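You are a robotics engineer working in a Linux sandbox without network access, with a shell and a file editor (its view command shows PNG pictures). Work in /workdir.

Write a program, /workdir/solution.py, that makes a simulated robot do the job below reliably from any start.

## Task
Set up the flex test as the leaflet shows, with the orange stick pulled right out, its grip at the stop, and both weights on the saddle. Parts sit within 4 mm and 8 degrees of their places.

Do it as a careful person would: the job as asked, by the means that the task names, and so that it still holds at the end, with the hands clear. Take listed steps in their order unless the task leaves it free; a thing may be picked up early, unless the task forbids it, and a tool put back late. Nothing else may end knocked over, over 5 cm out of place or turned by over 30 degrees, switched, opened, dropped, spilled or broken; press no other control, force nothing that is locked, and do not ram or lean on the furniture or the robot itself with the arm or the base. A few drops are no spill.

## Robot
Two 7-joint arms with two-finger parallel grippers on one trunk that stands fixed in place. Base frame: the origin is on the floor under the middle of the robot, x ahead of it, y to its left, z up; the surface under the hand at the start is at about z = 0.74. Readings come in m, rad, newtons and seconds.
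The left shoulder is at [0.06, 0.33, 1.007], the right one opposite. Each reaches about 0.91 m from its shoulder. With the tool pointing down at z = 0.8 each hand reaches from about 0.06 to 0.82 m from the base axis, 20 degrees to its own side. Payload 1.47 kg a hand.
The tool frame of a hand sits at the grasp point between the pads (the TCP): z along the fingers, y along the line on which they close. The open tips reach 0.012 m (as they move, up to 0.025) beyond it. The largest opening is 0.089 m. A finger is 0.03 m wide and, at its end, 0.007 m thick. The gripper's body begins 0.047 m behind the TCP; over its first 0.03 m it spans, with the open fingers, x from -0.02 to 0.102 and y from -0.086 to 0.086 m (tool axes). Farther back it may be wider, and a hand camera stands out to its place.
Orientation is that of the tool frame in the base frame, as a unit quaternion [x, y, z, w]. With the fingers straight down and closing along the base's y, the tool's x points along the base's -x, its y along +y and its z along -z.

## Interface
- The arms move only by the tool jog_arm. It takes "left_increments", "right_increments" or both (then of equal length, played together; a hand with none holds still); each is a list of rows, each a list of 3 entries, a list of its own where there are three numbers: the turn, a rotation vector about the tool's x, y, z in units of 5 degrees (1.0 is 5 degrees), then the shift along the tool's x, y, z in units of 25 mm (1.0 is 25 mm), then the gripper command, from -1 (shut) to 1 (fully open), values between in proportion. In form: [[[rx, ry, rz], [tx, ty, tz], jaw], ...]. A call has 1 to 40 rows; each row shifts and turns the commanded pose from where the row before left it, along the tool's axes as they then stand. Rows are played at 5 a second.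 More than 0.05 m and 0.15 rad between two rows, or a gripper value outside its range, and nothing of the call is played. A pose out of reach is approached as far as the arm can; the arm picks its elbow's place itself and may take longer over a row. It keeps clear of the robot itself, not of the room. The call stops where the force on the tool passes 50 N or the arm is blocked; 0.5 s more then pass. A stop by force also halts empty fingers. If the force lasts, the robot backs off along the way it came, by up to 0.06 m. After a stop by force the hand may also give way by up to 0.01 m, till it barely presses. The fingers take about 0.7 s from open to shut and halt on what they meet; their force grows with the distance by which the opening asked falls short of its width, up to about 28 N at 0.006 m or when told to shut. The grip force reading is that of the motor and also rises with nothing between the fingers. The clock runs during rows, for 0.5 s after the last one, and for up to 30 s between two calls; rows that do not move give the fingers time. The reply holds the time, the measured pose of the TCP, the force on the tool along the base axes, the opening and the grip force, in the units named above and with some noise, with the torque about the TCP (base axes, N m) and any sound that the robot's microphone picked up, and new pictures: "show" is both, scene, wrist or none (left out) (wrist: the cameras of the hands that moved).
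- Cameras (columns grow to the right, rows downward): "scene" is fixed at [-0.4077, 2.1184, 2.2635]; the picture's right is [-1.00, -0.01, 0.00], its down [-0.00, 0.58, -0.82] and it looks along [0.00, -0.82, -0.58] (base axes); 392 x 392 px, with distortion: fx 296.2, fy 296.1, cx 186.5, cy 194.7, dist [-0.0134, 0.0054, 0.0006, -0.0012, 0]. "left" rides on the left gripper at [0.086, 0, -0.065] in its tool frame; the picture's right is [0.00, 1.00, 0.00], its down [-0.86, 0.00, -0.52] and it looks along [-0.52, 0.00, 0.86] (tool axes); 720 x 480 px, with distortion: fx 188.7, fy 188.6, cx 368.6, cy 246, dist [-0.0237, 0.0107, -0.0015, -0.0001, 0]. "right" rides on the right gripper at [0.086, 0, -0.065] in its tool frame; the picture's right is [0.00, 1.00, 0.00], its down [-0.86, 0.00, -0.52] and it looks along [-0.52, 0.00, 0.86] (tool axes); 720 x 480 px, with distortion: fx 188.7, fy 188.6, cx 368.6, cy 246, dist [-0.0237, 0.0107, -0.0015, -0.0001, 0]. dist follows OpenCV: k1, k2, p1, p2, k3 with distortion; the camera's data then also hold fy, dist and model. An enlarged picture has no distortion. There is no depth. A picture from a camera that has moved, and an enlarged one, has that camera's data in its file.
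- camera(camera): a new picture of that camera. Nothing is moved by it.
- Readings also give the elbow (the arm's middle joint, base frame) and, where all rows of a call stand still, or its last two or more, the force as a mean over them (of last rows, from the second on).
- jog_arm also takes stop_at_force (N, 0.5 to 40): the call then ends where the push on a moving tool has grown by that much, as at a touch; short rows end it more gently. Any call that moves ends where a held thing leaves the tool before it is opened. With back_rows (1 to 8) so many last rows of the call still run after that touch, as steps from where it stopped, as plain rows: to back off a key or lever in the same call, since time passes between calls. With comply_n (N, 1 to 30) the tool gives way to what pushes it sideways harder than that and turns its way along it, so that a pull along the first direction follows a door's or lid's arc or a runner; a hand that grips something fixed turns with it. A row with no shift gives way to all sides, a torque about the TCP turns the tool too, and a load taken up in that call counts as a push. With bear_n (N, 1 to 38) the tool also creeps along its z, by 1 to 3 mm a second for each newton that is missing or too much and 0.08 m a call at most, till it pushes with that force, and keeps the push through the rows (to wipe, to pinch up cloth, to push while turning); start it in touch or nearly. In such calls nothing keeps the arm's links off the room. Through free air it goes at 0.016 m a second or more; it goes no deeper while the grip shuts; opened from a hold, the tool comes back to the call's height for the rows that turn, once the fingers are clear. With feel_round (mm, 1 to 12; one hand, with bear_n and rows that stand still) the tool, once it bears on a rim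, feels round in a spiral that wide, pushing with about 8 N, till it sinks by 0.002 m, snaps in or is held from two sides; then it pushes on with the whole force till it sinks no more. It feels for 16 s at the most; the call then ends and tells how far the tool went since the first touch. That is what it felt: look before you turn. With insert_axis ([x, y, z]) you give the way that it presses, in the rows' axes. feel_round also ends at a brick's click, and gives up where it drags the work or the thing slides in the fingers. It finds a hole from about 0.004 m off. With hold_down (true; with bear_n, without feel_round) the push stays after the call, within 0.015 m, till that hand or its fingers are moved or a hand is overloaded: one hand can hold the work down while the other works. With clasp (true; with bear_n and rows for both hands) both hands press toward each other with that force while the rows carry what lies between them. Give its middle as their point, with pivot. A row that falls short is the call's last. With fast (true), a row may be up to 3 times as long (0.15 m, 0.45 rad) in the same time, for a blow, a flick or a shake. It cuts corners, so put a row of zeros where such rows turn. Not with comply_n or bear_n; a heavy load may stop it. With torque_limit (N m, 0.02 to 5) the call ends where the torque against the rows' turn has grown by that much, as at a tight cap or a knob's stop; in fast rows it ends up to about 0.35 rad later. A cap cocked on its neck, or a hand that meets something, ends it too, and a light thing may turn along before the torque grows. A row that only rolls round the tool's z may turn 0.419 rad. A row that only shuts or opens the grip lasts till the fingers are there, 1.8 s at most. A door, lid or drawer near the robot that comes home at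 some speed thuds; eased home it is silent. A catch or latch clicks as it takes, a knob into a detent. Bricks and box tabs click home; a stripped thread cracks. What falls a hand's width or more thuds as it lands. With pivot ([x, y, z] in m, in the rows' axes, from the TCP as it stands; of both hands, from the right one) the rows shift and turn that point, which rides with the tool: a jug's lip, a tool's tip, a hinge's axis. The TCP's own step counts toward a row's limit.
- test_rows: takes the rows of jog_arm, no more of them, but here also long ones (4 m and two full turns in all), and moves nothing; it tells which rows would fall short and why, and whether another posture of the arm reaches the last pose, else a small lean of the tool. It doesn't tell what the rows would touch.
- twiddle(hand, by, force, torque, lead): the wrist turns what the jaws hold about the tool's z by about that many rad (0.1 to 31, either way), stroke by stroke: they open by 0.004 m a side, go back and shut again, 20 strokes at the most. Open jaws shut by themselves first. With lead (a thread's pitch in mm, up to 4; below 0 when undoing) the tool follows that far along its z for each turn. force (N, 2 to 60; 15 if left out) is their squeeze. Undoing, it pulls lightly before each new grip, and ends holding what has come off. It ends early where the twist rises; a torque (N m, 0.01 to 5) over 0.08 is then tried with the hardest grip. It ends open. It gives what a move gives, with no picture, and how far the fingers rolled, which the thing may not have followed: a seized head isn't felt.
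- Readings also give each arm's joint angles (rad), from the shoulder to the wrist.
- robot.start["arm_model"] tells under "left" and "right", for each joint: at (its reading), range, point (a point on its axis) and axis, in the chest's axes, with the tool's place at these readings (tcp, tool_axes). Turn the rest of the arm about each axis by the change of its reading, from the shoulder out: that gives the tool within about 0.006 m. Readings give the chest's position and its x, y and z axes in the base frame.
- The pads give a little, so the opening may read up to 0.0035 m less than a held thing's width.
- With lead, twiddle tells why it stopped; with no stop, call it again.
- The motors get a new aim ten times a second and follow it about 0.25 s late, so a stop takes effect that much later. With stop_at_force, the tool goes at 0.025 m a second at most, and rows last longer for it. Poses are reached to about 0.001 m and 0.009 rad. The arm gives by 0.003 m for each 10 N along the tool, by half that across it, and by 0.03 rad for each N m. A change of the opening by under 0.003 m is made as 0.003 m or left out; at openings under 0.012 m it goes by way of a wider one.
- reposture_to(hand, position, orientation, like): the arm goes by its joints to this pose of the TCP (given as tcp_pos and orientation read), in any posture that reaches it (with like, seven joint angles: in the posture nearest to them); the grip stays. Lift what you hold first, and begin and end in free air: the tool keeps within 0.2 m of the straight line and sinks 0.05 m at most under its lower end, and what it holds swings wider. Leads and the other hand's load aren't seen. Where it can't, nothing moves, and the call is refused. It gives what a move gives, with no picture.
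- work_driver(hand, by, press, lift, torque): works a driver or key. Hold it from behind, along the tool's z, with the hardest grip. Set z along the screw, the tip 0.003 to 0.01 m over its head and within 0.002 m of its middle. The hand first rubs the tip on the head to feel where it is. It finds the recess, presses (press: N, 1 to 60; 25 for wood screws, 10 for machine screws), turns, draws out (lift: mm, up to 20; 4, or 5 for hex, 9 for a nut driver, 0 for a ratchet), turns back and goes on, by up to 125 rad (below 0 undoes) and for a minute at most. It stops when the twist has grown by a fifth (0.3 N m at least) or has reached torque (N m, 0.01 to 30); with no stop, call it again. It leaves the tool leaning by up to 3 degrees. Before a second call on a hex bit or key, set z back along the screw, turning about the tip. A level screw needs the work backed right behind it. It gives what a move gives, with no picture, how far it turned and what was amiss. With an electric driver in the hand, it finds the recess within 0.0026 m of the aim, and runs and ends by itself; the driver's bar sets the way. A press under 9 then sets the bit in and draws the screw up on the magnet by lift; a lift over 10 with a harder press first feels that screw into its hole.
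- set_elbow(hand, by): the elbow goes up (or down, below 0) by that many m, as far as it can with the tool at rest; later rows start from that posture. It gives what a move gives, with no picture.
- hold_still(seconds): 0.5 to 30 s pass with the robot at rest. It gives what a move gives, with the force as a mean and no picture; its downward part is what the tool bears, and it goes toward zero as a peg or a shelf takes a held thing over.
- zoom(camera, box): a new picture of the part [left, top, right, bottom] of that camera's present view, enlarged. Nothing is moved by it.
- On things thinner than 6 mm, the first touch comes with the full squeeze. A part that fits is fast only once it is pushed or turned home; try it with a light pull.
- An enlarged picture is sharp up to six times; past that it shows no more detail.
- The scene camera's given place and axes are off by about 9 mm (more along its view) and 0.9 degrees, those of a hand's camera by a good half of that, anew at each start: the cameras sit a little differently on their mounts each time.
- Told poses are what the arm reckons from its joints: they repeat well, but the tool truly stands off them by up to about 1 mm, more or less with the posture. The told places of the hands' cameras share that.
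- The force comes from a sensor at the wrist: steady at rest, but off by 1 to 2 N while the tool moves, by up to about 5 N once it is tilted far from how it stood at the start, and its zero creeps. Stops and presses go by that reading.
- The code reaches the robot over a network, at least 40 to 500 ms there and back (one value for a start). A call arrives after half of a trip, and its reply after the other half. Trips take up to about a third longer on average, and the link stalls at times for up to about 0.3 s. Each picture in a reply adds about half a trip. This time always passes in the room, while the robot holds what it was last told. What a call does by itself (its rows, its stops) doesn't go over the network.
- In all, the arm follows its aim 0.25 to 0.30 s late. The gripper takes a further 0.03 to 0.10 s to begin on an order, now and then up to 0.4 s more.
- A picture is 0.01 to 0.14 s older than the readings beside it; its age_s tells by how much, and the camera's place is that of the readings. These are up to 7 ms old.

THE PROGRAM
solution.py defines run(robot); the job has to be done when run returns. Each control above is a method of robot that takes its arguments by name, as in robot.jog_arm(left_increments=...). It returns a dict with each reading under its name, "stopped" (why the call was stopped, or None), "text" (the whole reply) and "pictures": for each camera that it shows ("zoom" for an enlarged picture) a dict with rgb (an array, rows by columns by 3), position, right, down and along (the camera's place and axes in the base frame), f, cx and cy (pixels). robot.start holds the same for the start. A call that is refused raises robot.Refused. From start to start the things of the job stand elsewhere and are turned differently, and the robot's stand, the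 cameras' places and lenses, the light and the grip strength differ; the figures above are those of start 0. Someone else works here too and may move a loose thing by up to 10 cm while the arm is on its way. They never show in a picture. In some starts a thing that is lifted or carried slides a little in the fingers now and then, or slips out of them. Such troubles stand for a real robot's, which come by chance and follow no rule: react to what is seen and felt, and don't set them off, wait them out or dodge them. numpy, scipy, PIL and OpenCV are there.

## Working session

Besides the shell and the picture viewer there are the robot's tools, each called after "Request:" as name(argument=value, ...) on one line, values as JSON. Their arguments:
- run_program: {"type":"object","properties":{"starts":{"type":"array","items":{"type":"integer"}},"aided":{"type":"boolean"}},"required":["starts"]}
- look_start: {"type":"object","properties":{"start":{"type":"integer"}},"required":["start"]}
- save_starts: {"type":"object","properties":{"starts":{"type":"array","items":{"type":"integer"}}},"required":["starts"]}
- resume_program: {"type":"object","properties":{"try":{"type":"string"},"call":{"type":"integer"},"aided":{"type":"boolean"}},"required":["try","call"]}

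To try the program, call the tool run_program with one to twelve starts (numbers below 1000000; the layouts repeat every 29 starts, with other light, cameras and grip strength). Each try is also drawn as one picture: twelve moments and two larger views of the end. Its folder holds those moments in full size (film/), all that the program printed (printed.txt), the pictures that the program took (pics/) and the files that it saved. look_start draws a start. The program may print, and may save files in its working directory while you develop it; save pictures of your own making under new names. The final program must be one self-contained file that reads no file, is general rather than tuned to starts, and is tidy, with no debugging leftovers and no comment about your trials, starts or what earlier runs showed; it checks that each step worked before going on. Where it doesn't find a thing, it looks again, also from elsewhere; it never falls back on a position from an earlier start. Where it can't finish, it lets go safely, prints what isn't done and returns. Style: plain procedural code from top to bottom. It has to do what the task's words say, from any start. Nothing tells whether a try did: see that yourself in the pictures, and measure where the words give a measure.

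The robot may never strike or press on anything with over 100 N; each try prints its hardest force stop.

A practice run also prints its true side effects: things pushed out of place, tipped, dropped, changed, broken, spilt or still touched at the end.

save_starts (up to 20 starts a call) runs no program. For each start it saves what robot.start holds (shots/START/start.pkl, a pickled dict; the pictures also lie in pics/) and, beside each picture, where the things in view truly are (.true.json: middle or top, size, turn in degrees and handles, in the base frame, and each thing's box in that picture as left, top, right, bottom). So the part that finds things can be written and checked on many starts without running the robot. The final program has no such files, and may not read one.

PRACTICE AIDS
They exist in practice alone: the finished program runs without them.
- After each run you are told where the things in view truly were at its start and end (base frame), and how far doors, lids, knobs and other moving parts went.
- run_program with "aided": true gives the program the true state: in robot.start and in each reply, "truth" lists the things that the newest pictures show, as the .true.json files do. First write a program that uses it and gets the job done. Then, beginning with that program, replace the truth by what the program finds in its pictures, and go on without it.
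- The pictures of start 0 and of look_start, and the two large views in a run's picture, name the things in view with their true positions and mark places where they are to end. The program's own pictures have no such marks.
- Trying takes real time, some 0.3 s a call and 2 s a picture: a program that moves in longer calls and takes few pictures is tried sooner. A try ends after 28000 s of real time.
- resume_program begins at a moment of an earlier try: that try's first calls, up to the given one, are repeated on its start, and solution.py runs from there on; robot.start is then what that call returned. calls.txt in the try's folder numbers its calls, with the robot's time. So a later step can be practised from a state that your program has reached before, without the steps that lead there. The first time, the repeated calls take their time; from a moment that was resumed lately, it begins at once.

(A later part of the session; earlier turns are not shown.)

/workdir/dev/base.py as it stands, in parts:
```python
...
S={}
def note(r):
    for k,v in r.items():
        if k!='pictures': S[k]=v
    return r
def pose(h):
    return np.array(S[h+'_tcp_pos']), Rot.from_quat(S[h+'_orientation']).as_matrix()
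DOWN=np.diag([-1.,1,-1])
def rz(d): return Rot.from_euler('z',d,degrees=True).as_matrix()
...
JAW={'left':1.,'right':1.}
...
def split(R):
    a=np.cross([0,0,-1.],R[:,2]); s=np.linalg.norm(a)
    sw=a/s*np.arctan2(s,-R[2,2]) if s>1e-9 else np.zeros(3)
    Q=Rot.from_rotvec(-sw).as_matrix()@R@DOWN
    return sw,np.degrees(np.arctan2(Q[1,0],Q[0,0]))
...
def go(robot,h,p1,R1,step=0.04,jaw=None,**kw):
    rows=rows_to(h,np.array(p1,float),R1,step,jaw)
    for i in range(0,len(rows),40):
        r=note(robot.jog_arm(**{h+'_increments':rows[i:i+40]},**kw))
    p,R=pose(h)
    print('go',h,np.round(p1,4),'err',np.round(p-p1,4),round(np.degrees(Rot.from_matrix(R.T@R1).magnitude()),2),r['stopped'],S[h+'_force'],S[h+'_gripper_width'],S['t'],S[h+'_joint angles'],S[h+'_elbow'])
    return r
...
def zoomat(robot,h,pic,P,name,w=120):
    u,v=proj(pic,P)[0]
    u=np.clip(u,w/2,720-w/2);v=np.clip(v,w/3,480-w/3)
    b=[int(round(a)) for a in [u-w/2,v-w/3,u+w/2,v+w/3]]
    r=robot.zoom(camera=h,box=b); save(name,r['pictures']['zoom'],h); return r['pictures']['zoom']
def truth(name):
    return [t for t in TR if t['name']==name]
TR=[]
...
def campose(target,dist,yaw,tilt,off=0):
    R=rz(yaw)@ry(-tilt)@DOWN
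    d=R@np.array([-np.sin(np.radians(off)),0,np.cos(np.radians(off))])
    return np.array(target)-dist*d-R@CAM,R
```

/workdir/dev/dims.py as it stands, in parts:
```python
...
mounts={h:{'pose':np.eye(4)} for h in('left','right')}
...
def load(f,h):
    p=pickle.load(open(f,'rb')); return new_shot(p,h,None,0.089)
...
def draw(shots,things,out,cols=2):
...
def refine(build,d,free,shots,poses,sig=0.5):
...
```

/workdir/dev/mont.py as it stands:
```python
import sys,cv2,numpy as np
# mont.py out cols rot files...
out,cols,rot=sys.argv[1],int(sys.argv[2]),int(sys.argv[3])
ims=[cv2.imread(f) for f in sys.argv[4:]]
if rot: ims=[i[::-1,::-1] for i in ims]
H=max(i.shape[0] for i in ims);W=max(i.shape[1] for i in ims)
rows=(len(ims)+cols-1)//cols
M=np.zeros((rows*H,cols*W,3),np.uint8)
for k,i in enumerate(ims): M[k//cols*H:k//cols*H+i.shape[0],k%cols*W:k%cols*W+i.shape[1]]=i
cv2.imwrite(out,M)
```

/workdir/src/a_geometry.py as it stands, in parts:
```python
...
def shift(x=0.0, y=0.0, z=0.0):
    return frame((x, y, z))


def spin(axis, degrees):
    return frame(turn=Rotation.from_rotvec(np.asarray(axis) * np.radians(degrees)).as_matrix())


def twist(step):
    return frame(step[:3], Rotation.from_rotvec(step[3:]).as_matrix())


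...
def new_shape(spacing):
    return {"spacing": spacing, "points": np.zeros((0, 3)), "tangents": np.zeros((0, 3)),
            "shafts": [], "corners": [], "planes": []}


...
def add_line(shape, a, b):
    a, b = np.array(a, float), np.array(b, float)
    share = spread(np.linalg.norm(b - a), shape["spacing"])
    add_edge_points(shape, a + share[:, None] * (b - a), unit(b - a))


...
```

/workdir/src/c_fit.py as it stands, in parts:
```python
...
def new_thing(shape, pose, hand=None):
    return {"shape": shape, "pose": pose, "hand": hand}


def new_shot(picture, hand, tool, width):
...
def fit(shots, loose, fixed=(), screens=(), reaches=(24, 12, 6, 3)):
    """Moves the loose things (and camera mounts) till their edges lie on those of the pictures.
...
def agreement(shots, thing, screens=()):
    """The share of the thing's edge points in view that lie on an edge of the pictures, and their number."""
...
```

```bash
cd /workdir; cat > /tmp/t.py <<'E'
exec(open('/workdir/dev/dims.py').read().split("if __name__")[0])
R5='/workdir/runs/005_start0/';R6='/workdir/runs/006_start0/'
at=lambda x,y,z,a: shift(x,y,z)@spin(Z,a)
jobs={
'g':(rest,dict(t=13,L=33,b=10,w=19,H=42,v=24.5,fl=2,hy=26,hr=3.7),'b w v fl hy hr t H',at(.5785,-.2066,.749,24.1),'right',[[R5+f'r{i}_g.pkl'] for i in range(4)]),
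't':(rest,dict(t=13,L=27,b=10,w=13,H=44,v=32.5,fl=2,hy=20,hr=3.7),'b w v fl hy hr t H',at(.5725,-.276,.749,-91.5),'right',[[R5+f'r{i}_t.pkl'] for i in range(4)]),
's':(saddle,dict(t=22,L=42,b=14,hy=33,br=8,bt=30,hr=4.5,H=56,pr=4,c=2),'t b hy br bt hr H pr c',at(.681,-.213,.749,20.2),'right',[[R5+f'r{i}_s.pkl'] for i in range(4)]),
'b':(bed,dict(L=250,W=50,z0=0,b=14,s0=-249,s1=-242,sw=17,sh=70,gx=-190,gy=26,tx=210,ty=20,ph=30,pr=3,pc=1.5,qx=14,qy=33,qh=114,qr=3.7,qc=2),'b s0 s1 sw sh gx gy tx ty ph pr pc qx qy qh qr qc',at(.566,.121,.74,-98),'left',[[R5+f'b{i}_a.pkl'] for i in range(6)]),
}
mounts['right']['pose']=twist(np.array([.001,-.0035,-.005,*np.radians([-.2,-.5,-.37])]))
mounts['left']['pose']=twist(np.array([.0006,.0004,-.0017,*np.radians([.1,.8,.24])]))
for key in sys.argv[1]:
    build,d,free,T0,h,groups=jobs[key]
    ss=[load(g[0],h) for g in groups]; poses=[];ims=[]
    for k,s in enumerate(ss):
        t=new_thing(build(d),T0); fit([s],[(t,[3,3,3,.3,.3,1])],reaches=(24,16,12,8,4,3)); poses.append(t['pose'])
        print(agreement([s],t), t['pose'][:3,3]*1000)
        draw([s],[t],f'/tmp/q{key}{k}.png',1)
    refine(build,d,free.split(),[(s,g) for g,s in enumerate(ss)],poses)
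E
python3 /tmp/t.py gtsb; python3 dev/mont.py /tmp/m0.png 2 0 /tmp/qg1.png /tmp/qs1.png /tmp/qb0.png /tmp/qb1.png /tmp/qb2.png /tmp/qb5.png
```

```text
(np.float64(0.911864406779661), 295) [ 578.07 -206.32  749.22]
(np.float64(0.7860696517412935), 402) [ 579.14 -206.54  748.52]
(np.float64(0.7938144329896907), 388) [ 578.47 -206.5   748.19]
(np.float64(0.9145077720207254), 386) [ 578.23 -206.64  748.65]
{'b': 11.51, 'w': 19.12, 'v': 24.71, 'fl': 2.09, 'hy': 26.21, 'hr': 3.7, 't': 13.04, 'H': 41.81} rms 0.46
(np.float64(0.9698630136986301), 365) [ 571.21 -274.96  750.03]
(np.float64(0.8379204892966361), 327) [ 571.85 -275.44  749.08]
(np.float64(0.7681564245810056), 358) [ 571.14 -275.93  749.44]
(np.float64(0.9216216216216216), 370) [ 571.53 -275.42  749.85]
{'b': 11.82, 'w': 13.19, 'v': 33.54, 'fl': 2.08, 'hy': 20.14, 'hr': 3.65, 't': 13.03, 'H': 44.72} rms 0.42
(np.float64(0.972), 500) [ 680.29 -212.88  747.55]
(np.float64(0.9671179883945842), 517) [ 681.32 -213.19  747.9 ]
(np.float64(0.9786821705426356), 516) [ 680.54 -213.42  747.97]
(np.float64(0.9720558882235529), 501) [ 680.16 -213.31  748.18]
{'t': 21.85, 'b': 13.64, 'hy': 33.07, 'br': 7.86, 'bt': 29.69, 'hr': 4.41, 'H': 55.89, 'pr': 3.96, 'c': 1.86} rms 0.51
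(np.float64(0.5909090909090909), 286) [563.74 121.38 740.18]
(np.float64(0.4826666666666667), 375) [566.17 120.85 740.95]
(np.float64(0.5026315789473684), 380) [566.06 121.42 741.5 ]
(np.float64(0.6486486486486487), 296) [565.   121.88 739.38]
(np.float64(0.743801652892562), 242) [564.8  120.65 740.25]
(np.float64(0.547112462006079), 329) [566.31 120.67 741.52]
{'b': 17.56, 's0': -250.33, 's1': -243.03, 'sw': 16.02, 'sh': 74.49, 'gx': -188.86, 'gy': 25.52, 'tx': 207.6, 'ty': 19.95, 'ph': 33.87, 'pr': 0.89, 'pc': -0.05, 'qx': 14.0, 'qy': 33.49, 'qh': 119.93, 'qr': 3.95, 'qc': 1.93} rms 0.53
```

View /tmp/m0.png

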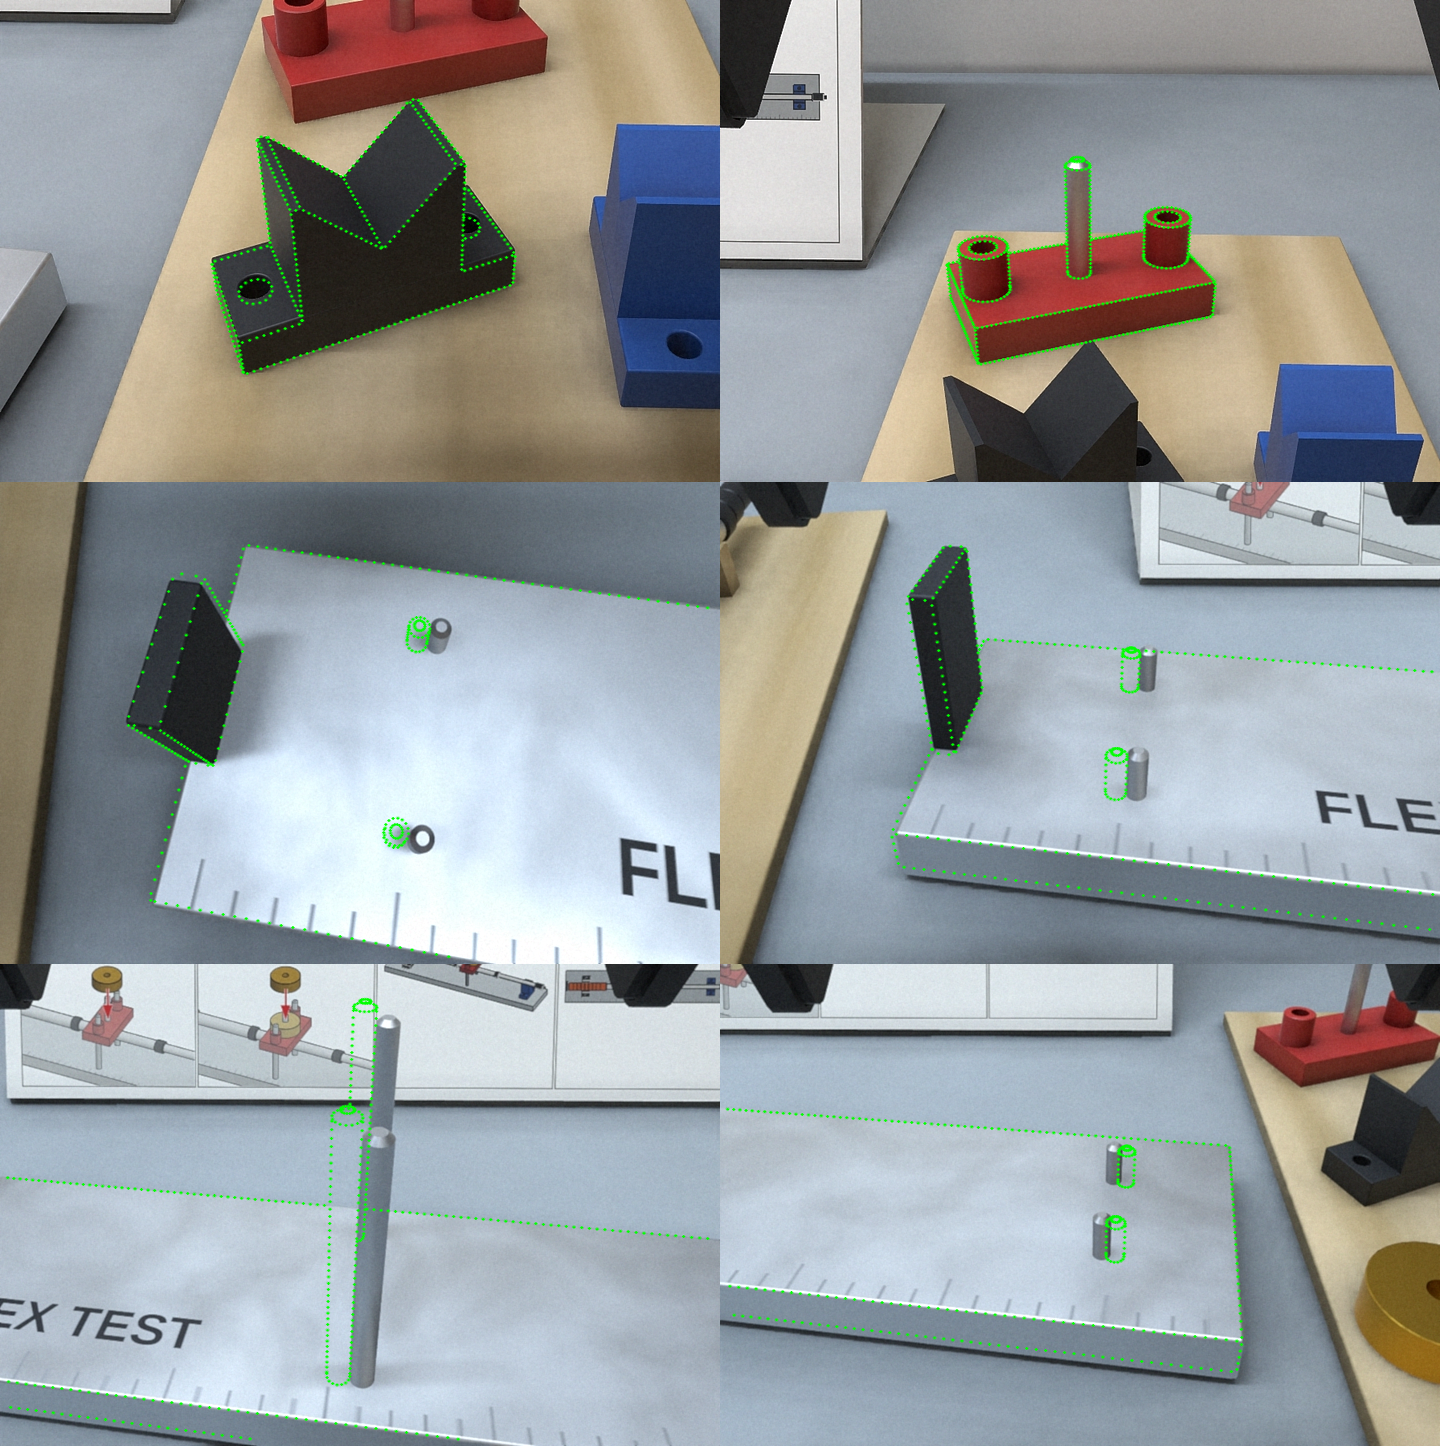

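```bash
cd /workdir; cat > /tmp/t.py <<'E'
exec(open('/workdir/dev/dims.py').read().split("if __name__")[0])
R5='/workdir/runs/005_start0/';R6='/workdir/runs/006_start0/'
at=lambda x,y,z,a: shift(x,y,z)@spin(Z,a)
jobs={
'g':(rest,dict(t=13,L=33,b=11.6,w=19,H=42,v=24.7,fl=2,hy=26,hr=3.7),'b w v fl L hr t H',at(.5785,-.2066,.749,24.1),'right',[[R5+f'r{i}_g.pkl'] for i in range(4)]),
't':(rest,dict(t=13,L=27,b=11.6,w=13,H=44,v=33,fl=2,hy=20,hr=3.7),'b w v fl L hr t H',at(.5725,-.276,.749,-91.5),'right',[[R5+f'r{i}_t.pkl'] for i in range(4)]),
's':(saddle,dict(t=22,L=42,b=14,hy=33,br=8,bt=30,hr=4.5,H=56,pr=4,c=2),'t b L br bt hr H pr c',at(.681,-.213,.749,20.2),'right',[[R5+f'r{i}_s.pkl'] for i in range(4)]),
'b':(bed,dict(L=250,W=50,z0=0,b=16,s0=-249,s1=-242,sw=16,sh=71,gx=-183,gy=26,tx=205,ty=20,ph=32,pr=3,pc=1.5,qx=21,qy=33,qh=114,qr=4,qc=2),'b s0 s1 sw sh gx gy tx ty ph pr pc qx qy qh qr qc',at(.566,.121,.74,-98),'left',[[R5+f'b{i}_a.pkl'] for i in range(6)]),
}
mounts['right']['pose']=twist(np.array([.001,-.0035,-.005,*np.radians([-.2,-.5,-.37])]))
mounts['left']['pose']=twist(np.array([.0006,.0004,-.0017,*np.radians([.1,.8,.24])]))
for key in sys.argv[1]:
    build,d,free,T0,h,groups=jobs[key]
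    ss=[load(g[0],h) for g in groups]
    for rep in range(2):
      poses=[]
      for k,s in enumerate(ss):
        t=new_thing(build(d),T0); fit([s],[(t,[3,3,3,.3,.3,1])],reaches=(24,16,12,8,4,3)); poses.append(t['pose'])
        if rep: print(agreement([s],t), t['pose'][:3,3]*1000)
        draw([s],[t],f'/tmp/q{key}{k}.png',1)
      refine(build,d,free.split(),[(s,g) for g,s in enumerate(ss)],poses)
E
python3 /tmp/t.py gtsb; python3 dev/mont.py /tmp/m0.png 2 0 /tmp/qb0.png /tmp/qb1.png /tmp/qb2.png /tmp/qb3.png
```

```text
{'b': 11.42, 'w': 18.97, 'v': 24.52, 'fl': 2.07, 'L': 32.75, 'hr': 3.68, 't': 12.94, 'H': 41.49} rms 0.46
(np.float64(0.9292929292929293), 297) [ 577.92 -206.38  750.06]
(np.float64(0.9353233830845771), 402) [ 578.23 -206.58  749.46]
(np.float64(0.9304123711340206), 388) [ 578.05 -207.08  749.06]
(np.float64(0.9691516709511568), 389) [ 578.44 -206.58  749.52]
{'b': 11.43, 'w': 19.0, 'v': 24.54, 'fl': 2.07, 'L': 32.79, 'hr': 3.64, 't': 12.96, 'H': 41.53} rms 0.46
{'b': 11.73, 'w': 13.08, 'v': 33.25, 'fl': 2.06, 'L': 26.77, 'hr': 3.64, 't': 12.92, 'H': 44.35} rms 0.42
(np.float64(0.9861878453038674), 362) [ 571.2  -274.93  749.3 ]
(np.float64(0.9845679012345679), 324) [ 571.7  -275.32  748.88]
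(np.float64(0.9209039548022598), 354) [ 571.11 -275.94  749.01]
(np.float64(0.9918032786885246), 366) [ 571.72 -275.36  749.31]
{'b': 11.73, 'w': 13.08, 'v': 33.25, 'fl': 2.06, 'L': 26.77, 'hr': 3.64, 't': 12.92, 'H': 44.35} rms 0.42
{'t': 21.8, 'b': 13.62, 'L': 41.92, 'br': 7.85, 'bt': 29.63, 'hr': 4.41, 'H': 55.77, 'pr': 3.95, 'c': 1.85} rms 0.51
(np.float64(0.9760479041916168), 501) [ 679.83 -212.93  748.59]
(np.float64(0.9690522243713733), 517) [ 680.44 -213.23  748.71]
(np.float64(0.9728682170542635), 516) [ 679.9  -213.79  748.78]
(np.float64(0.9840319361277445), 501) [ 680.07 -213.34  749.1 ]
{'t': 21.8, 'b': 13.62, 'L': 41.92, 'br': 7.85, 'bt': 29.63, 'hr': 4.41, 'H': 55.78, 'pr': 3.95, 'c': 1.85} rms 0.51
{'b': 17.74, 's0': -250.34, 's1': -243.02, 'sw': 15.99, 'sh': 74.7, 'gx': -184.85, 'gy': 26.31, 'tx': 205.26, 'ty': 20.21, 'ph': 35.36, 'pr': 2.94, 'pc': 1.47, 'qx': 21.0, 'qy': 33.47, 'qh': 113.3, 'qr': 4.01, 'qc': 1.79} rms 0.43
(np.float64(0.9755244755244755), 286) [564.74 120.28 735.67]
(np.float64(0.8666666666666667), 375) [567.18 119.79 736.12]
(np.float64(0.9147727272727273), 352) [566.97 120.74 736.56]
(np.float64(0.976271186440678), 295) [564.87 120.94 735.74]
(np.float64(0.995850622406639), 241) [564.82 120.54 736.83]
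(np.float64(0.9216867469879518), 332) [566.68 120.55 737.61]
{'b': 17.74, 's0': -250.34, 's1': -243.02, 'sw': 15.99, 'sh': 74.69, 'gx': -184.86, 'gy': 26.31, 'tx': 205.26, 'ty': 20.21, 'ph': 35.38, 'pr': 2.94, 'pc': 1.47, 'qx': 21.0, 'qy': 33.47, 'qh': 113.3, 'qr': 4.01, 'qc': 1.79} rms 0.43
```

View /tmp/m0.png

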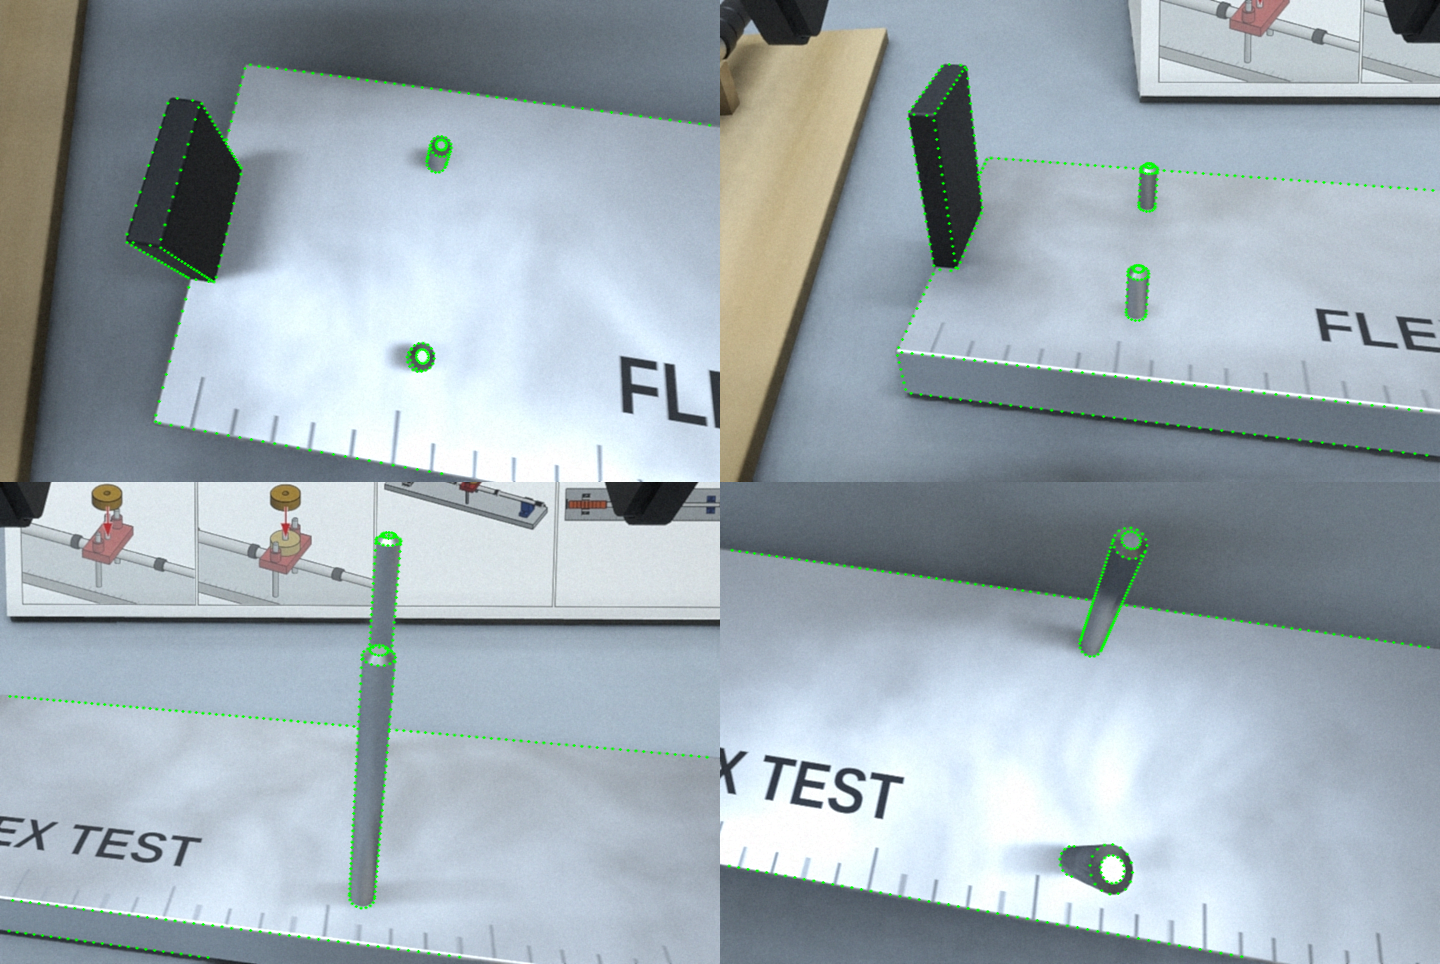

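```bash
cd /workdir; cat > /tmp/t.py <<'E'
exec(open('/workdir/dev/dims.py').read().split("if __name__")[0])
R6='/workdir/runs/006_start0/'
mounts['right']['pose']=twist(np.array([.001,-.0035,-.005,*np.radians([-.2,-.5,-.37])]))
mounts['left']['pose']=twist(np.array([.0006,.0004,-.0017,*np.radians([.1,.8,.24])]))
def tipz(w): return -30+np.sqrt(55**2-(w/2-9)**2)
def fingers(d,w):
    s=new_shape(1.0); t=tipz(w)
    for k in(-1,1):
        y=lambda v:k*(w/2+v)
        add_line(s,(-d['px'],y(d['y0']),t-5),(-d['px'],y(d['y0']),t-30))
        add_line(s,(-11,y(d['y0']),t-d['pz']),(11,y(d['y0']),t-d['pz']))
        add_line(s,(d['px'],y(d['y0']),t-5),(d['px'],y(d['y0']),t-30))
        add_line(s,(d['bx'],y(d['bt']),t-5),(d['bx'],y(d['bt']),t-12))
        add_line(s,(d['rx'],y(d['rt']),t-16),(d['rx'],y(d['rt']),t-30))
        add_line(s,(d['cx'],y(3),t),(d['cx'],y(5.5),t))
    return s
d=dict(px=16,y0=0,pz=0.5,bx=16,bt=6,rx=9,rt=12,cx=14)
ims=[]
for n in ['fright1b','fright1a','fright0','fright-0.5']:
    p=pickle.load(open(R6+n+'.pkl','rb')); s=new_shot(p,'right',None,p['S']['right_gripper_width'])
    s['rgb']=(255*(s['rgb']/255)**0.55).astype(np.uint8)
    t=new_thing(fingers(d,s['width']*1000),np.eye(4),'right')
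    draw([s],[t],f'/tmp/q{n}.png',1)
E
python3 /tmp/t.py ; python3 dev/mont.py /tmp/m0.png 2 1 /tmp/qfright1b.png /tmp/qfright1a.png /tmp/qfright0.png /tmp/qfright-0.5.png
```

```text
(no output)
```

View /tmp/m0.png

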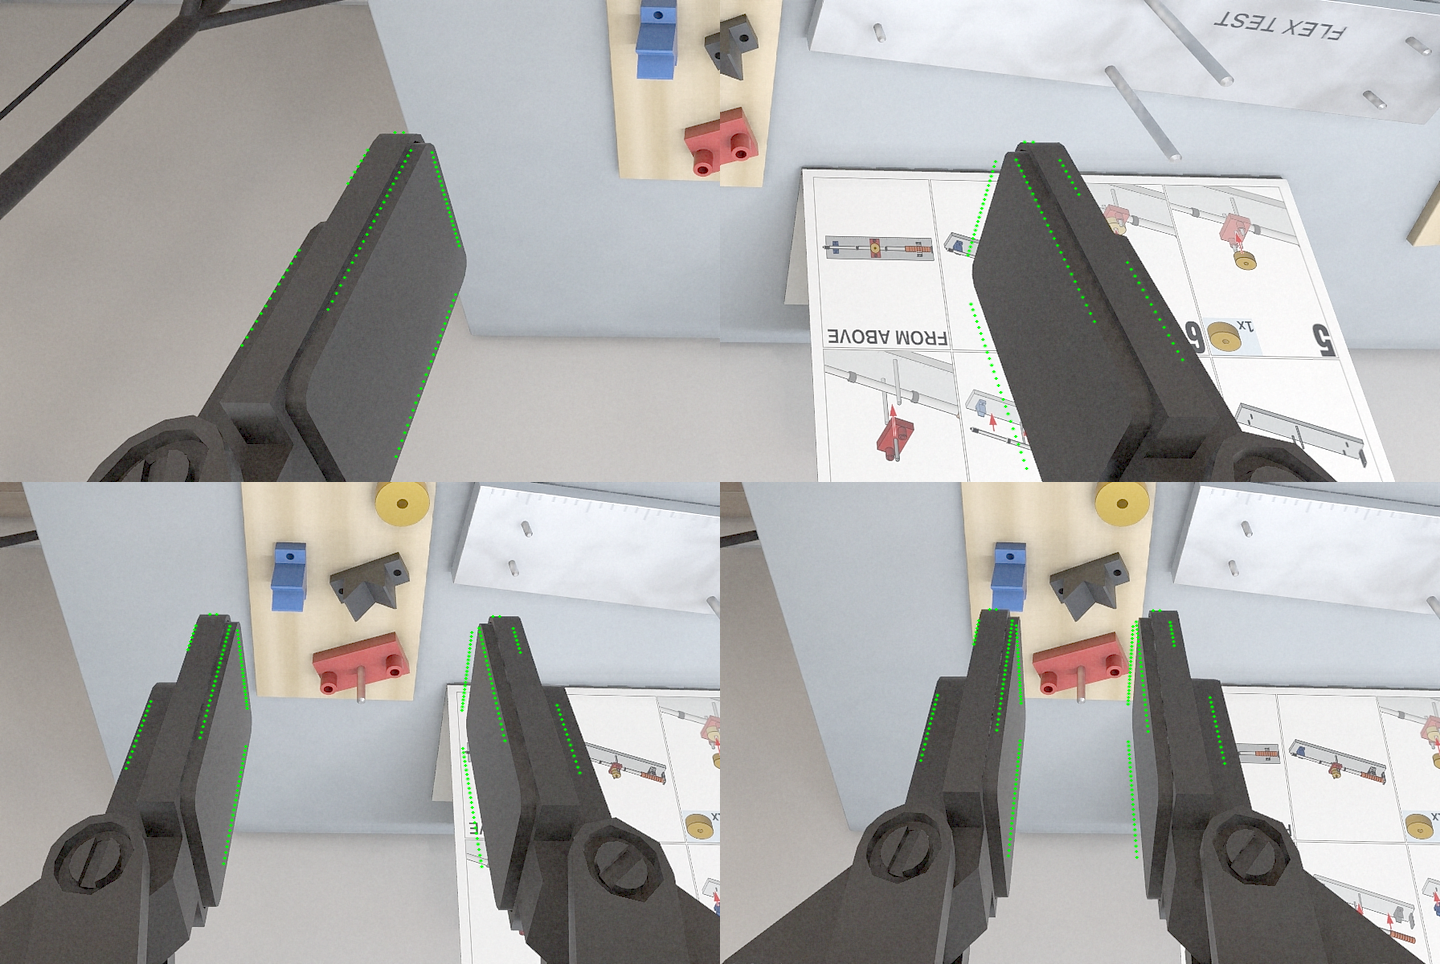

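```bash
cd /workdir; cat > dev/e1.py <<'E'
import json
def run(robot):
    note(robot.start); TR.extend(robot.start['truth'])
    def still(h,n=2): note(robot.jog_arm(**{h+'_increments':[[[0,0,0],[0,0,0],JAW[h]]]*n}))
    def view(h,name,P,dist,yaw,tilt,off,targets):
        p,R=campose(P,dist,yaw,tilt,off)
        go(robot,h,p,R); still(h)
        r=robot.camera(camera=h); pic=r['pictures'][h]
        for n,(Q,w) in targets.items(): zoomat(robot,h,pic,np.array(Q),name+'_'+n,w=w)
    b=truth('flex test bed')[0]; B=lambda x,y,z: np.array(b['centre'])*[1,1,0]+rz(b['yaw'])@[x,y,z]
    for h in ['left','right']:
      for j in [1,0,-0.5]:
        JAW[h]=j; still(h,5)
        pic=robot.start['pictures'][h]; p,R=pose(h); w=S[h+'_gripper_width']
        if j in(1,):
            zoomat(robot,h,pic,p+R@[0.005,w/2+0.005,0],f'f{h}{j}a',w=180)
            zoomat(robot,h,pic,p+R@[0.005,-w/2-0.005,0],f'f{h}{j}b',w=180)
        else: zoomat(robot,h,pic,p+R@[0.005,0,0.005],f'f{h}{j}',w=210)
      JAW[h]=1
    go(robot,'right',[0.35,-0.45,1.1],rz(-90)@DOWN)
    go(robot,'left',[0.5,0.25,1.1],rz(30)@DOWN)
    k=0
    for x,dist,yaw,tilt,off in [(0,.36,30,0,10),(0,.36,90,0,10),(0,.36,180,0,10),(0,.36,270,0,10),(-.2,.22,270,0,10),(-.2,.22,180,0,10),(-.2,.2,180,0,35),(-.2,.22,90,0,10),(0,.26,90,0,25),(0,.26,180,0,25),(.2,.22,180,0,25),(.2,.22,60,20,25)]:
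        view('left',f'bl{k}',B(x,0,0.77),dist,yaw,tilt,off,dict(a=(B(x,0,0.77),360 if dist>.3 else 240))); k+=1
    go(robot,'left',[0.45,0.45,1.1],rz(90)@DOWN)
    go(robot,'right',[0.45,-0.15,1.1],rz(-90)@DOWN)
    k=0
    for x,dist,yaw,tilt,off in [(.2,.3,0,0,10),(.2,.3,-90,0,10),(.2,.3,-180,0,10),(.2,.3,-270,0,10),(.2,.22,-270,0,25),(.2,.22,-180,0,25),(.2,.22,-90,0,25),(.2,.22,0,0,25),(.2,.22,0,25,25)]:
        view('right',f'br{k}',B(x,0,0.77),dist,yaw,tilt,off,dict(a=(B(x-.03,0,0.77),240))); k+=1
E
cat dev/base.py dev/e1.py > solution.py
```

```text
(no output)
```

Request:
run_program(starts=[0,2,9], aided=true)

```text
start 0: the program ran to its end; ended at 125 s after 102 calls; force stops 0; side effects: none; picture: runs/007_start0/film.png
truly, at the start (base frame, m): flex test bed middle [0.566, 0.121, 0.797], turned -98.0 degrees; orange test stick middle [0.628, 0.491, 0.775], turned 6.0 degrees; grip rest middle [0.578, -0.206, 0.77], turned 23.0 degrees; tip rest middle [0.571, -0.275, 0.771], turned -92.0 degrees; load saddle middle [0.68, -0.213, 0.777], turned 20.0 degrees; disc weight middle [0.496, -0.181, 0.757], turned 180.0 degrees; disc weight middle [0.376, -0.328, 0.748], turned 118.0 degrees
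truly, at the end (base frame, m): flex test bed middle [0.566, 0.121, 0.797], turned -98.0 degrees; orange test stick middle [0.628, 0.491, 0.775], turned 6.0 degrees; grip rest middle [0.578, -0.206, 0.77], turned 23.0 degrees; tip rest middle [0.571, -0.275, 0.771], turned -92.0 degrees; load saddle middle [0.68, -0.213, 0.777], turned 20.0 degrees; disc weight middle [0.496, -0.181, 0.757], turned 180.0 degrees; disc weight middle [0.376, -0.328, 0.748], turned 118.0 degrees; weight board middle [0.587, -0.236, 0.744], turned -92.0 degrees; flex test leaflet middle [0.82, 0.082, 0.873], turned -91.0 degrees; orange test stick middle section middle [0.659, 0.495, 0.775], slid to 0.0 (shut 0.0, open 0.12); orange test stick tip section middle [0.686, 0.497, 0.775], slid to 0.0 (shut 0.0, open 0.12); stick board middle [0.653, 0.494, 0.756], turned -84.0 degrees
truly, parts that move: orange test stick middle section slides from 0 (shut) to 120 (open) mm: 0 at the start, 0 to 0 on the way, 0 at the end; orange test stick tip section slides from 0 (shut) to 120 (open) mm: 0 at the start, 0 to 0 on the way, 0 at the end
1, 1.2702]
go left [0.5899 0.121  0.9406] err [ 0.0003  0.0003 -0.0002] 0.0 None [-0.2, -0.3, 0.4] 0.0889 63.3 [0.593, 0.365, -0.258, 1.656, 0.099, 1.133, 0.309] [0.193, 0.256, 1.2629]
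go left [ 0.5451 -0.0771  0.9044] err [-0.0003 -0.0005 -0.0002] 0.26 None [0.1, 0.0, 0.0] 0.0889 67.2 [0.826, 0.625, -0.176, 1.358, 0.108, 1.169, 0.637] [0.2111, 0.1788, 1.2138]
go left [ 0.5119 -0.1225  0.8939] err [ 0.0012 -0.0003  0.0009] 0.42 None [0.4, -0.1, 0.5] 0.0889 73.6 [0.838, 0.792, 0.105, 1.108, -0.398, 1.405, -1.077] [0.2201, 0.144, 1.1761]
go left [0.45 0.45 1.1 ] err [-0.0004  0.0015 -0.0022] 0.4 None [0.1, 0.3, 0.6] 0.0889 79.7 [0.244, -0.271, -0.466, 1.915, -0.117, 1.466, -1.77] [0.034, 0.3608, 1.3019]
go right [ 0.45 -0.15  1.1 ] err [ 0.0016 -0.0005  0.0018] 0.3 None [-0.1, 0.1, 0.2] 0.0884 82.1 [0.73, -0.162, -0.272, 1.824, -0.04, 1.475, -1.101] [0.0711, -0.339, 1.3039]
go right [ 0.5721 -0.0771  1.0004] err [ 0.0006  0.0005 -0.0002] 0.28 None [0.2, 0.0, 0.2] 0.0884 85.3 [0.675, 0.344, -0.264, 1.513, 0.089, 1.299, -2.737] [0.183, -0.2489, 1.266]
go right [ 0.5382 -0.111   1.0004] err [ 0.     -0.0003 -0.0003] 0.36 None [-0.1, 0.4, 0.3] 0.0884 90.4 [0.785, 0.18, -0.387, 1.742, 0.07, 1.232, -1.197] [0.1451, -0.273, 1.287]
go right [ 0.5043 -0.0771  1.0004] err [-0.0001  0.0002 -0.0002] 0.23 None [0.4, 0.0, -0.4] 0.0884 95.5 [1.005, 0.136, -0.52, 1.801, 0.072, 1.222, 0.469] [0.1271, -0.272, 1.2908]
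go right [ 0.5382 -0.0431  1.0004] err [ 0.0007 -0.0002  0.0008] 0.16 None [0.0, 0.4, 0.0] 0.0884 100.6 [1.096, 0.344, -0.67, 1.581, 0.222, 1.293, 1.963] [0.1519, -0.2233, 1.269]
go right [ 0.5382 -0.084   0.9044] err [-0.0006 -0.0003 -0.0007] 0.14 None [-0.2, -0.1, -0.1] 0.0884 103.8 [1.059, 0.347, -0.653, 1.862, 0.25, 1.014, 1.871] [0.1561, -0.224, 1.2681]
go right [ 0.5451 -0.0771  0.9044] err [0.0004 0.0006 0.0001] 0.34 None [-0.3, 0.7, -0.1] 0.0884 109.0 [0.862, 0.346, -0.428, 1.813, 0.162, 1.019, 0.375] [0.1703, -0.2348, 1.266]
go right [ 0.5382 -0.0701  0.9044] err [ 0.0002 -0.001   0.0001] 0.18 None [0.0, -0.1, 0.2] 0.0884 114.2 [0.654, 0.309, -0.176, 1.836, 0.061, 1.002, -1.115] [0.1751, -0.2528, 1.271]
go right [ 0.5312 -0.0771  0.9044] err [ 0.      0.0006 -0.0001] 0.38 None [0.2, 0.6, 0.2] 0.0884 119.2 [0.494, 0.274, 0.0, 1.88, 0.0, 0.984, -2.655] [0.1742, -0.2679, 1.2749]
go right [ 0.475  -0.0771  0.8888] err [-0.0002 -0.     -0.    ] 0.23 None [-0.9, 0.4, -0.9] 0.0884 122.8 [0.597, -0.014, -0.01, 2.424, -0.595, 0.429, -2.049] [0.1, -0.303, 1.3012]

start 2: the program ran to its end; ended at 119 s after 102 calls; force stops 0; side effects: none; picture: runs/007_start2/film.png
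truly, at the start (base frame, m): flex test bed middle [0.591, 0.218, 0.797], turned -90.0 degrees; orange test stick middle [0.612, 0.558, 0.775], turned -1.0 degrees; grip rest middle [0.581, -0.104, 0.77], turned -178.0 degrees; tip rest middle [0.634, -0.169, 0.771], turned 24.0 degrees; load saddle middle [0.739, -0.113, 0.777], turned -70.0 degrees; disc weight middle [0.405, -0.018, 0.748], turned 139.0 degrees; disc weight middle [0.406, -0.176, 0.748], turned -153.0 degrees
truly, at the end (base frame, m): flex test bed middle [0.591, 0.218, 0.797], turned -90.0 degrees; orange test stick middle [0.612, 0.558, 0.775], turned -1.0 degrees; grip rest middle [0.581, -0.104, 0.77], turned -178.0 degrees; tip rest middle [0.634, -0.169, 0.771], turned 24.0 degrees; load saddle middle [0.739, -0.113, 0.777], turned -70.0 degrees; disc weight middle [0.405, -0.018, 0.748], turned 139.0 degrees; weight board middle [0.627, -0.138, 0.744], turned -87.0 degrees; flex test leaflet middle [0.769, 0.195, 0.873], turned -89.0 degrees; orange test stick middle section middle [0.643, 0.557, 0.775], slid to 0.0 (shut 0.0, open 0.12); orange test stick tip section middle [0.67, 0.557, 0.775], slid to 0.0 (shut 0.0, open 0.12); stick board middle [0.637, 0.557, 0.756], turned -91.0 degrees
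truly, parts that move: orange test stick middle section slides from 0 (shut) to 120 (open) mm: 0 at the start, 0 to 0 on the way, 0 at the end; orange test stick tip section slides from 0 (shut) to 120 (open) mm: 0 at the start, 0 to 0 on the way, 0 at the end
14] [0.1811, 0.2681, 1.2719]
go left [0.6149 0.218  0.9406] err [ 0.0008  0.0001 -0.0007] 0.34 None [-0.3, 0.1, 0.2] 0.0889 61.0 [0.738, 0.419, -0.649, 1.663, 0.276, 1.157, 0.016] [0.1981, 0.2482, 1.258]
go left [0.598  0.018  0.9044] err [-0.0002 -0.001  -0.0005] 0.28 None [-0.4, 0.0, -0.1] 0.0889 64.9 [0.918, 0.637, -0.539, 1.422, 0.337, 1.173, 0.339] [0.2089, 0.1789, 1.2162]
go left [ 0.5647 -0.0275  0.8939] err [ 0.0003  0.0007 -0.0005] 0.39 None [-0.3, 0.0, -0.1] 0.0889 71.0 [0.908, 0.641, -0.243, 1.396, -0.213, 1.196, -1.307] [0.203, 0.1681, 1.2109]
go left [0.45 0.45 1.1 ] err [-0.0014 -0.0007  0.0002] 0.23 None [-0.1, -0.5, 0.0] 0.0889 76.2 [0.562, -0.335, -0.709, 1.906, -0.213, 1.492, -1.674] [0.0279, 0.3901, 1.297]
go right [ 0.45 -0.15  1.1 ] err [0.0006 0.001  0.0008] 0.11 None [0.2, -0.1, 0.3] 0.0889 78.5 [0.688, -0.162, -0.227, 1.827, -0.038, 1.471, -1.103] [0.0701, -0.337, 1.3039]
go right [0.6249 0.018  1.0004] err [-0.0014 -0.001  -0.0017] 0.26 None [0.2, 0.0, -0.3] 0.0889 81.8 [0.6, 0.77, -0.105, 0.841, 0.075, 1.538, -2.618] [0.2621, -0.198, 1.1811]
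go right [ 0.591  -0.0159  1.0004] err [ 0.0002  0.0006 -0.0006] 0.11 None [0.1, -0.2, 0.2] 0.0889 86.7 [0.789, 0.541, -0.374, 1.243, 0.195, 1.393, -1.143] [0.21, -0.207, 1.233]
go right [0.5571 0.018  1.0004] err [-0.0001 -0.0008 -0.0003] 0.16 None [0.1, -0.2, 0.6] 0.0889 91.5 [1.04, 0.536, -0.614, 1.314, 0.304, 1.384, 0.435] [0.18, -0.1849, 1.2371]
go right [0.591  0.0519 1.0004] err [-0.0004  0.0007  0.0003] 0.49 None [-0.2, 0.0, 0.4] 0.0889 96.4 [0.997, 0.826, -0.789, 0.908, 0.548, 1.58, 1.981] [0.2221, -0.1479, 1.178]
go right [0.591  0.011  0.9044] err [-0.0006  0.0006  0.0006] 0.08 None [0.4, -0.1, 0.6] 0.0889 99.4 [1.124, 0.77, -0.833, 1.353, 0.571, 1.264, 1.834] [0.194, -0.1401, 1.193]
go right [0.598  0.018  0.9044] err [0.0008 0.0001 0.0001] 0.34 None [-0.2, 0.4, 0.1] 0.0889 104.3 [0.93, 0.717, -0.538, 1.29, 0.365, 1.234, 0.377] [0.2171, -0.1638, 1.1982]
go right [0.591  0.025  0.9044] err [-0.0003 -0.0003  0.0006] 0.23 None [0.1, -0.1, 0.2] 0.0889 109.1 [0.766, 0.648, -0.255, 1.33, 0.168, 1.182, -1.075] [0.2259, -0.1889, 1.2099]
go right [0.584  0.018  0.9044] err [-0.0002  0.0008  0.0001] 0.34 None [-0.1, 0.1, 0.7] 0.0889 114.0 [0.599, 0.597, -0.014, 1.395, 0.009, 1.148, -2.564] [0.2321, -0.2131, 1.2201]
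go right [0.5279 0.018  0.8888] err [-0.0008 -0.0004  0.0008] 0.18 None [0.3, -0.4, 0.1] 0.0889 117.2 [0.855, 0.278, -0.168, 2.047, -0.471, 0.527, -2.063] [0.1521, -0.237, 1.275]

start 9: the program ran to its end; ended at 130 s after 102 calls; force stops 0; side effects: none; picture: runs/007_start9/film.png
truly, at the start (base frame, m): flex test bed middle [0.57, 0.169, 0.797], turned -87.0 degrees; orange test stick middle [0.59, 0.529, 0.775], turned -6.0 degrees; grip rest middle [0.594, -0.159, 0.77], turned -89.0 degrees; tip rest middle [0.594, -0.239, 0.771], turned -89.0 degrees; load saddle middle [0.71, -0.132, 0.777], turned -119.0 degrees; disc weight middle [0.516, -0.158, 0.757], turned 84.0 degrees; disc weight middle [0.681, -0.236, 0.757], turned -157.0 degrees; weight board middle [0.609, -0.199, 0.744], turned -89.0 degrees
truly, at the end (base frame, m): flex test bed middle [0.57, 0.169, 0.797], turned -87.0 degrees; orange test stick middle [0.59, 0.529, 0.775], turned -6.0 degrees; grip rest middle [0.594, -0.159, 0.77], turned -89.0 degrees; tip rest middle [0.594, -0.239, 0.771], turned -89.0 degrees; load saddle middle [0.71, -0.132, 0.777], turned -119.0 degrees; disc weight middle [0.516, -0.158, 0.757], turned 84.0 degrees; disc weight middle [0.681, -0.236, 0.757], turned -157.0 degrees; weight board middle [0.609, -0.199, 0.744], turned -89.0 degrees; orange test stick middle section middle [0.621, 0.526, 0.775], slid to 0.0 (shut 0.0, open 0.12); flex test leaflet middle [0.82, 0.197, 0.873], turned -103.0 degrees; orange test stick tip section middle [0.647, 0.523, 0.775], slid to 0.0 (shut 0.0, open 0.12); stick board middle [0.615, 0.526, 0.756], turned -96.0 degrees
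truly, parts that move: orange test stick middle section slides from 0 (shut) to 120 (open) mm: 0 at the start, 0 to 0 on the way, 0 at the end; orange test stick tip section slides from 0 (shut) to 120 (open) mm: 0 at the start, 0 to 0 on the way, 0 at the end
, 1.275]
go left [0.5939 0.169  0.9406] err [ 0.0007  0.0001 -0.0001] 0.16 None [-0.2, -0.6, 0.4] 0.0888 66.0 [0.635, 0.34, -0.396, 1.709, 0.143, 1.124, 0.197] [0.1869, 0.261, 1.267]
go left [ 0.5874 -0.0307  0.9044] err [ 0.001  -0.0003  0.0006] 0.49 None [-0.1, -0.1, 0.4] 0.0888 70.0 [0.813, 0.66, -0.309, 1.319, 0.199, 1.187, 0.497] [0.222, 0.1819, 1.208]
go left [ 0.5542 -0.0762  0.8939] err [ 0.0006  0.     -0.0004] 0.43 None [-0.8, -0.5, 0.4] 0.0888 76.5 [0.84, 0.745, -0.054, 1.197, -0.314, 1.314, -1.203] [0.2208, 0.1551, 1.1871]
go left [0.45 0.45 1.1 ] err [ 0.0023  0.001  -0.0014] 0.61 None [-0.2, -0.4, 0.1] 0.0888 82.3 [0.354, -0.269, -0.557, 1.895, -0.138, 1.48, -1.754] [0.0371, 0.3681, 1.301]
go right [ 0.45 -0.15  1.1 ] err [-0.0001 -0.0013  0.0004] 0.44 None [0.0, 0.1, 0.1] 0.0888 85.4 [0.942, -0.178, -0.461, 1.826, -0.075, 1.482, -1.077] [0.0761, -0.3481, 1.3041]
go right [ 0.6144 -0.0307  1.0004] err [0.     0.0002 0.0019] 0.43 None [-0.4, 0.3, 0.5] 0.0888 88.6 [0.726, 0.597, -0.368, 1.15, 0.209, 1.426, -2.758] [0.226, -0.2081, 1.2219]
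go right [ 0.5805 -0.0646  1.0004] err [ 0.0001 -0.0003  0.0007] 0.34 None [-0.1, 0.5, 0.4] 0.0888 94.5 [0.988, 0.454, -0.679, 1.445, 0.288, 1.34, -1.271] [0.1781, -0.21, 1.2521]
go right [ 0.5466 -0.0307  1.0004] err [-0.0006  0.0006  0.0001] 0.28 None [-0.2, 0.0, 0.2] 0.0888 100.0 [1.272, 0.489, -0.942, 1.501, 0.4, 1.36, 0.3] [0.1491, -0.1851, 1.2511]
go right [0.5805 0.0032 1.0004] err [-0.0003  0.0009 -0.0009] 0.26 None [-0.4, 0.4, -0.1] 0.0888 105.3 [1.206, 0.77, -1.086, 1.201, 0.66, 1.529, 1.806] [0.1818, -0.14, 1.2001]
go right [ 0.5805 -0.0377  0.9044] err [ 0.0001  0.0001 -0.0006] 0.23 None [-0.4, 0.1, -0.1] 0.0888 108.6 [1.295, 0.785, -1.1, 1.541, 0.721, 1.262, 1.66] [0.1661, -0.1269, 1.1969]
go right [ 0.5874 -0.0307  0.9044] err [0.0002 0.0007 0.0004] 0.16 None [-0.2, -0.3, 0.0] 0.0888 113.9 [1.122, 0.674, -0.827, 1.499, 0.517, 1.197, 0.215] [0.1861, -0.157, 1.2139]
go right [ 0.5805 -0.0237  0.9044] err [ 0.     -0.0008  0.0001] 0.26 None [0.1, 0.0, 0.4] 0.0888 119.2 [0.96, 0.572, -0.557, 1.525, 0.318, 1.138, -1.23] [0.1953, -0.185, 1.229]
go right [ 0.5735 -0.0307  0.9044] err [ 0.0002 -0.0001  0.0001] 0.41 None [0.6, 0.3, -0.1] 0.0888 124.4 [0.744, 0.483, -0.267, 1.59, 0.143, 1.086, -2.709] [0.2028, -0.2181, 1.2431]
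go right [ 0.5174 -0.0307  0.8888] err [-0.0003 -0.0009  0.0001] 0.41 None [0.1, -0.2, -0.1] 0.0888 128.1 [1.038, 0.176, -0.422, 2.215, -0.433, 0.44, -2.145] [0.1279, -0.256, 1.287]
```

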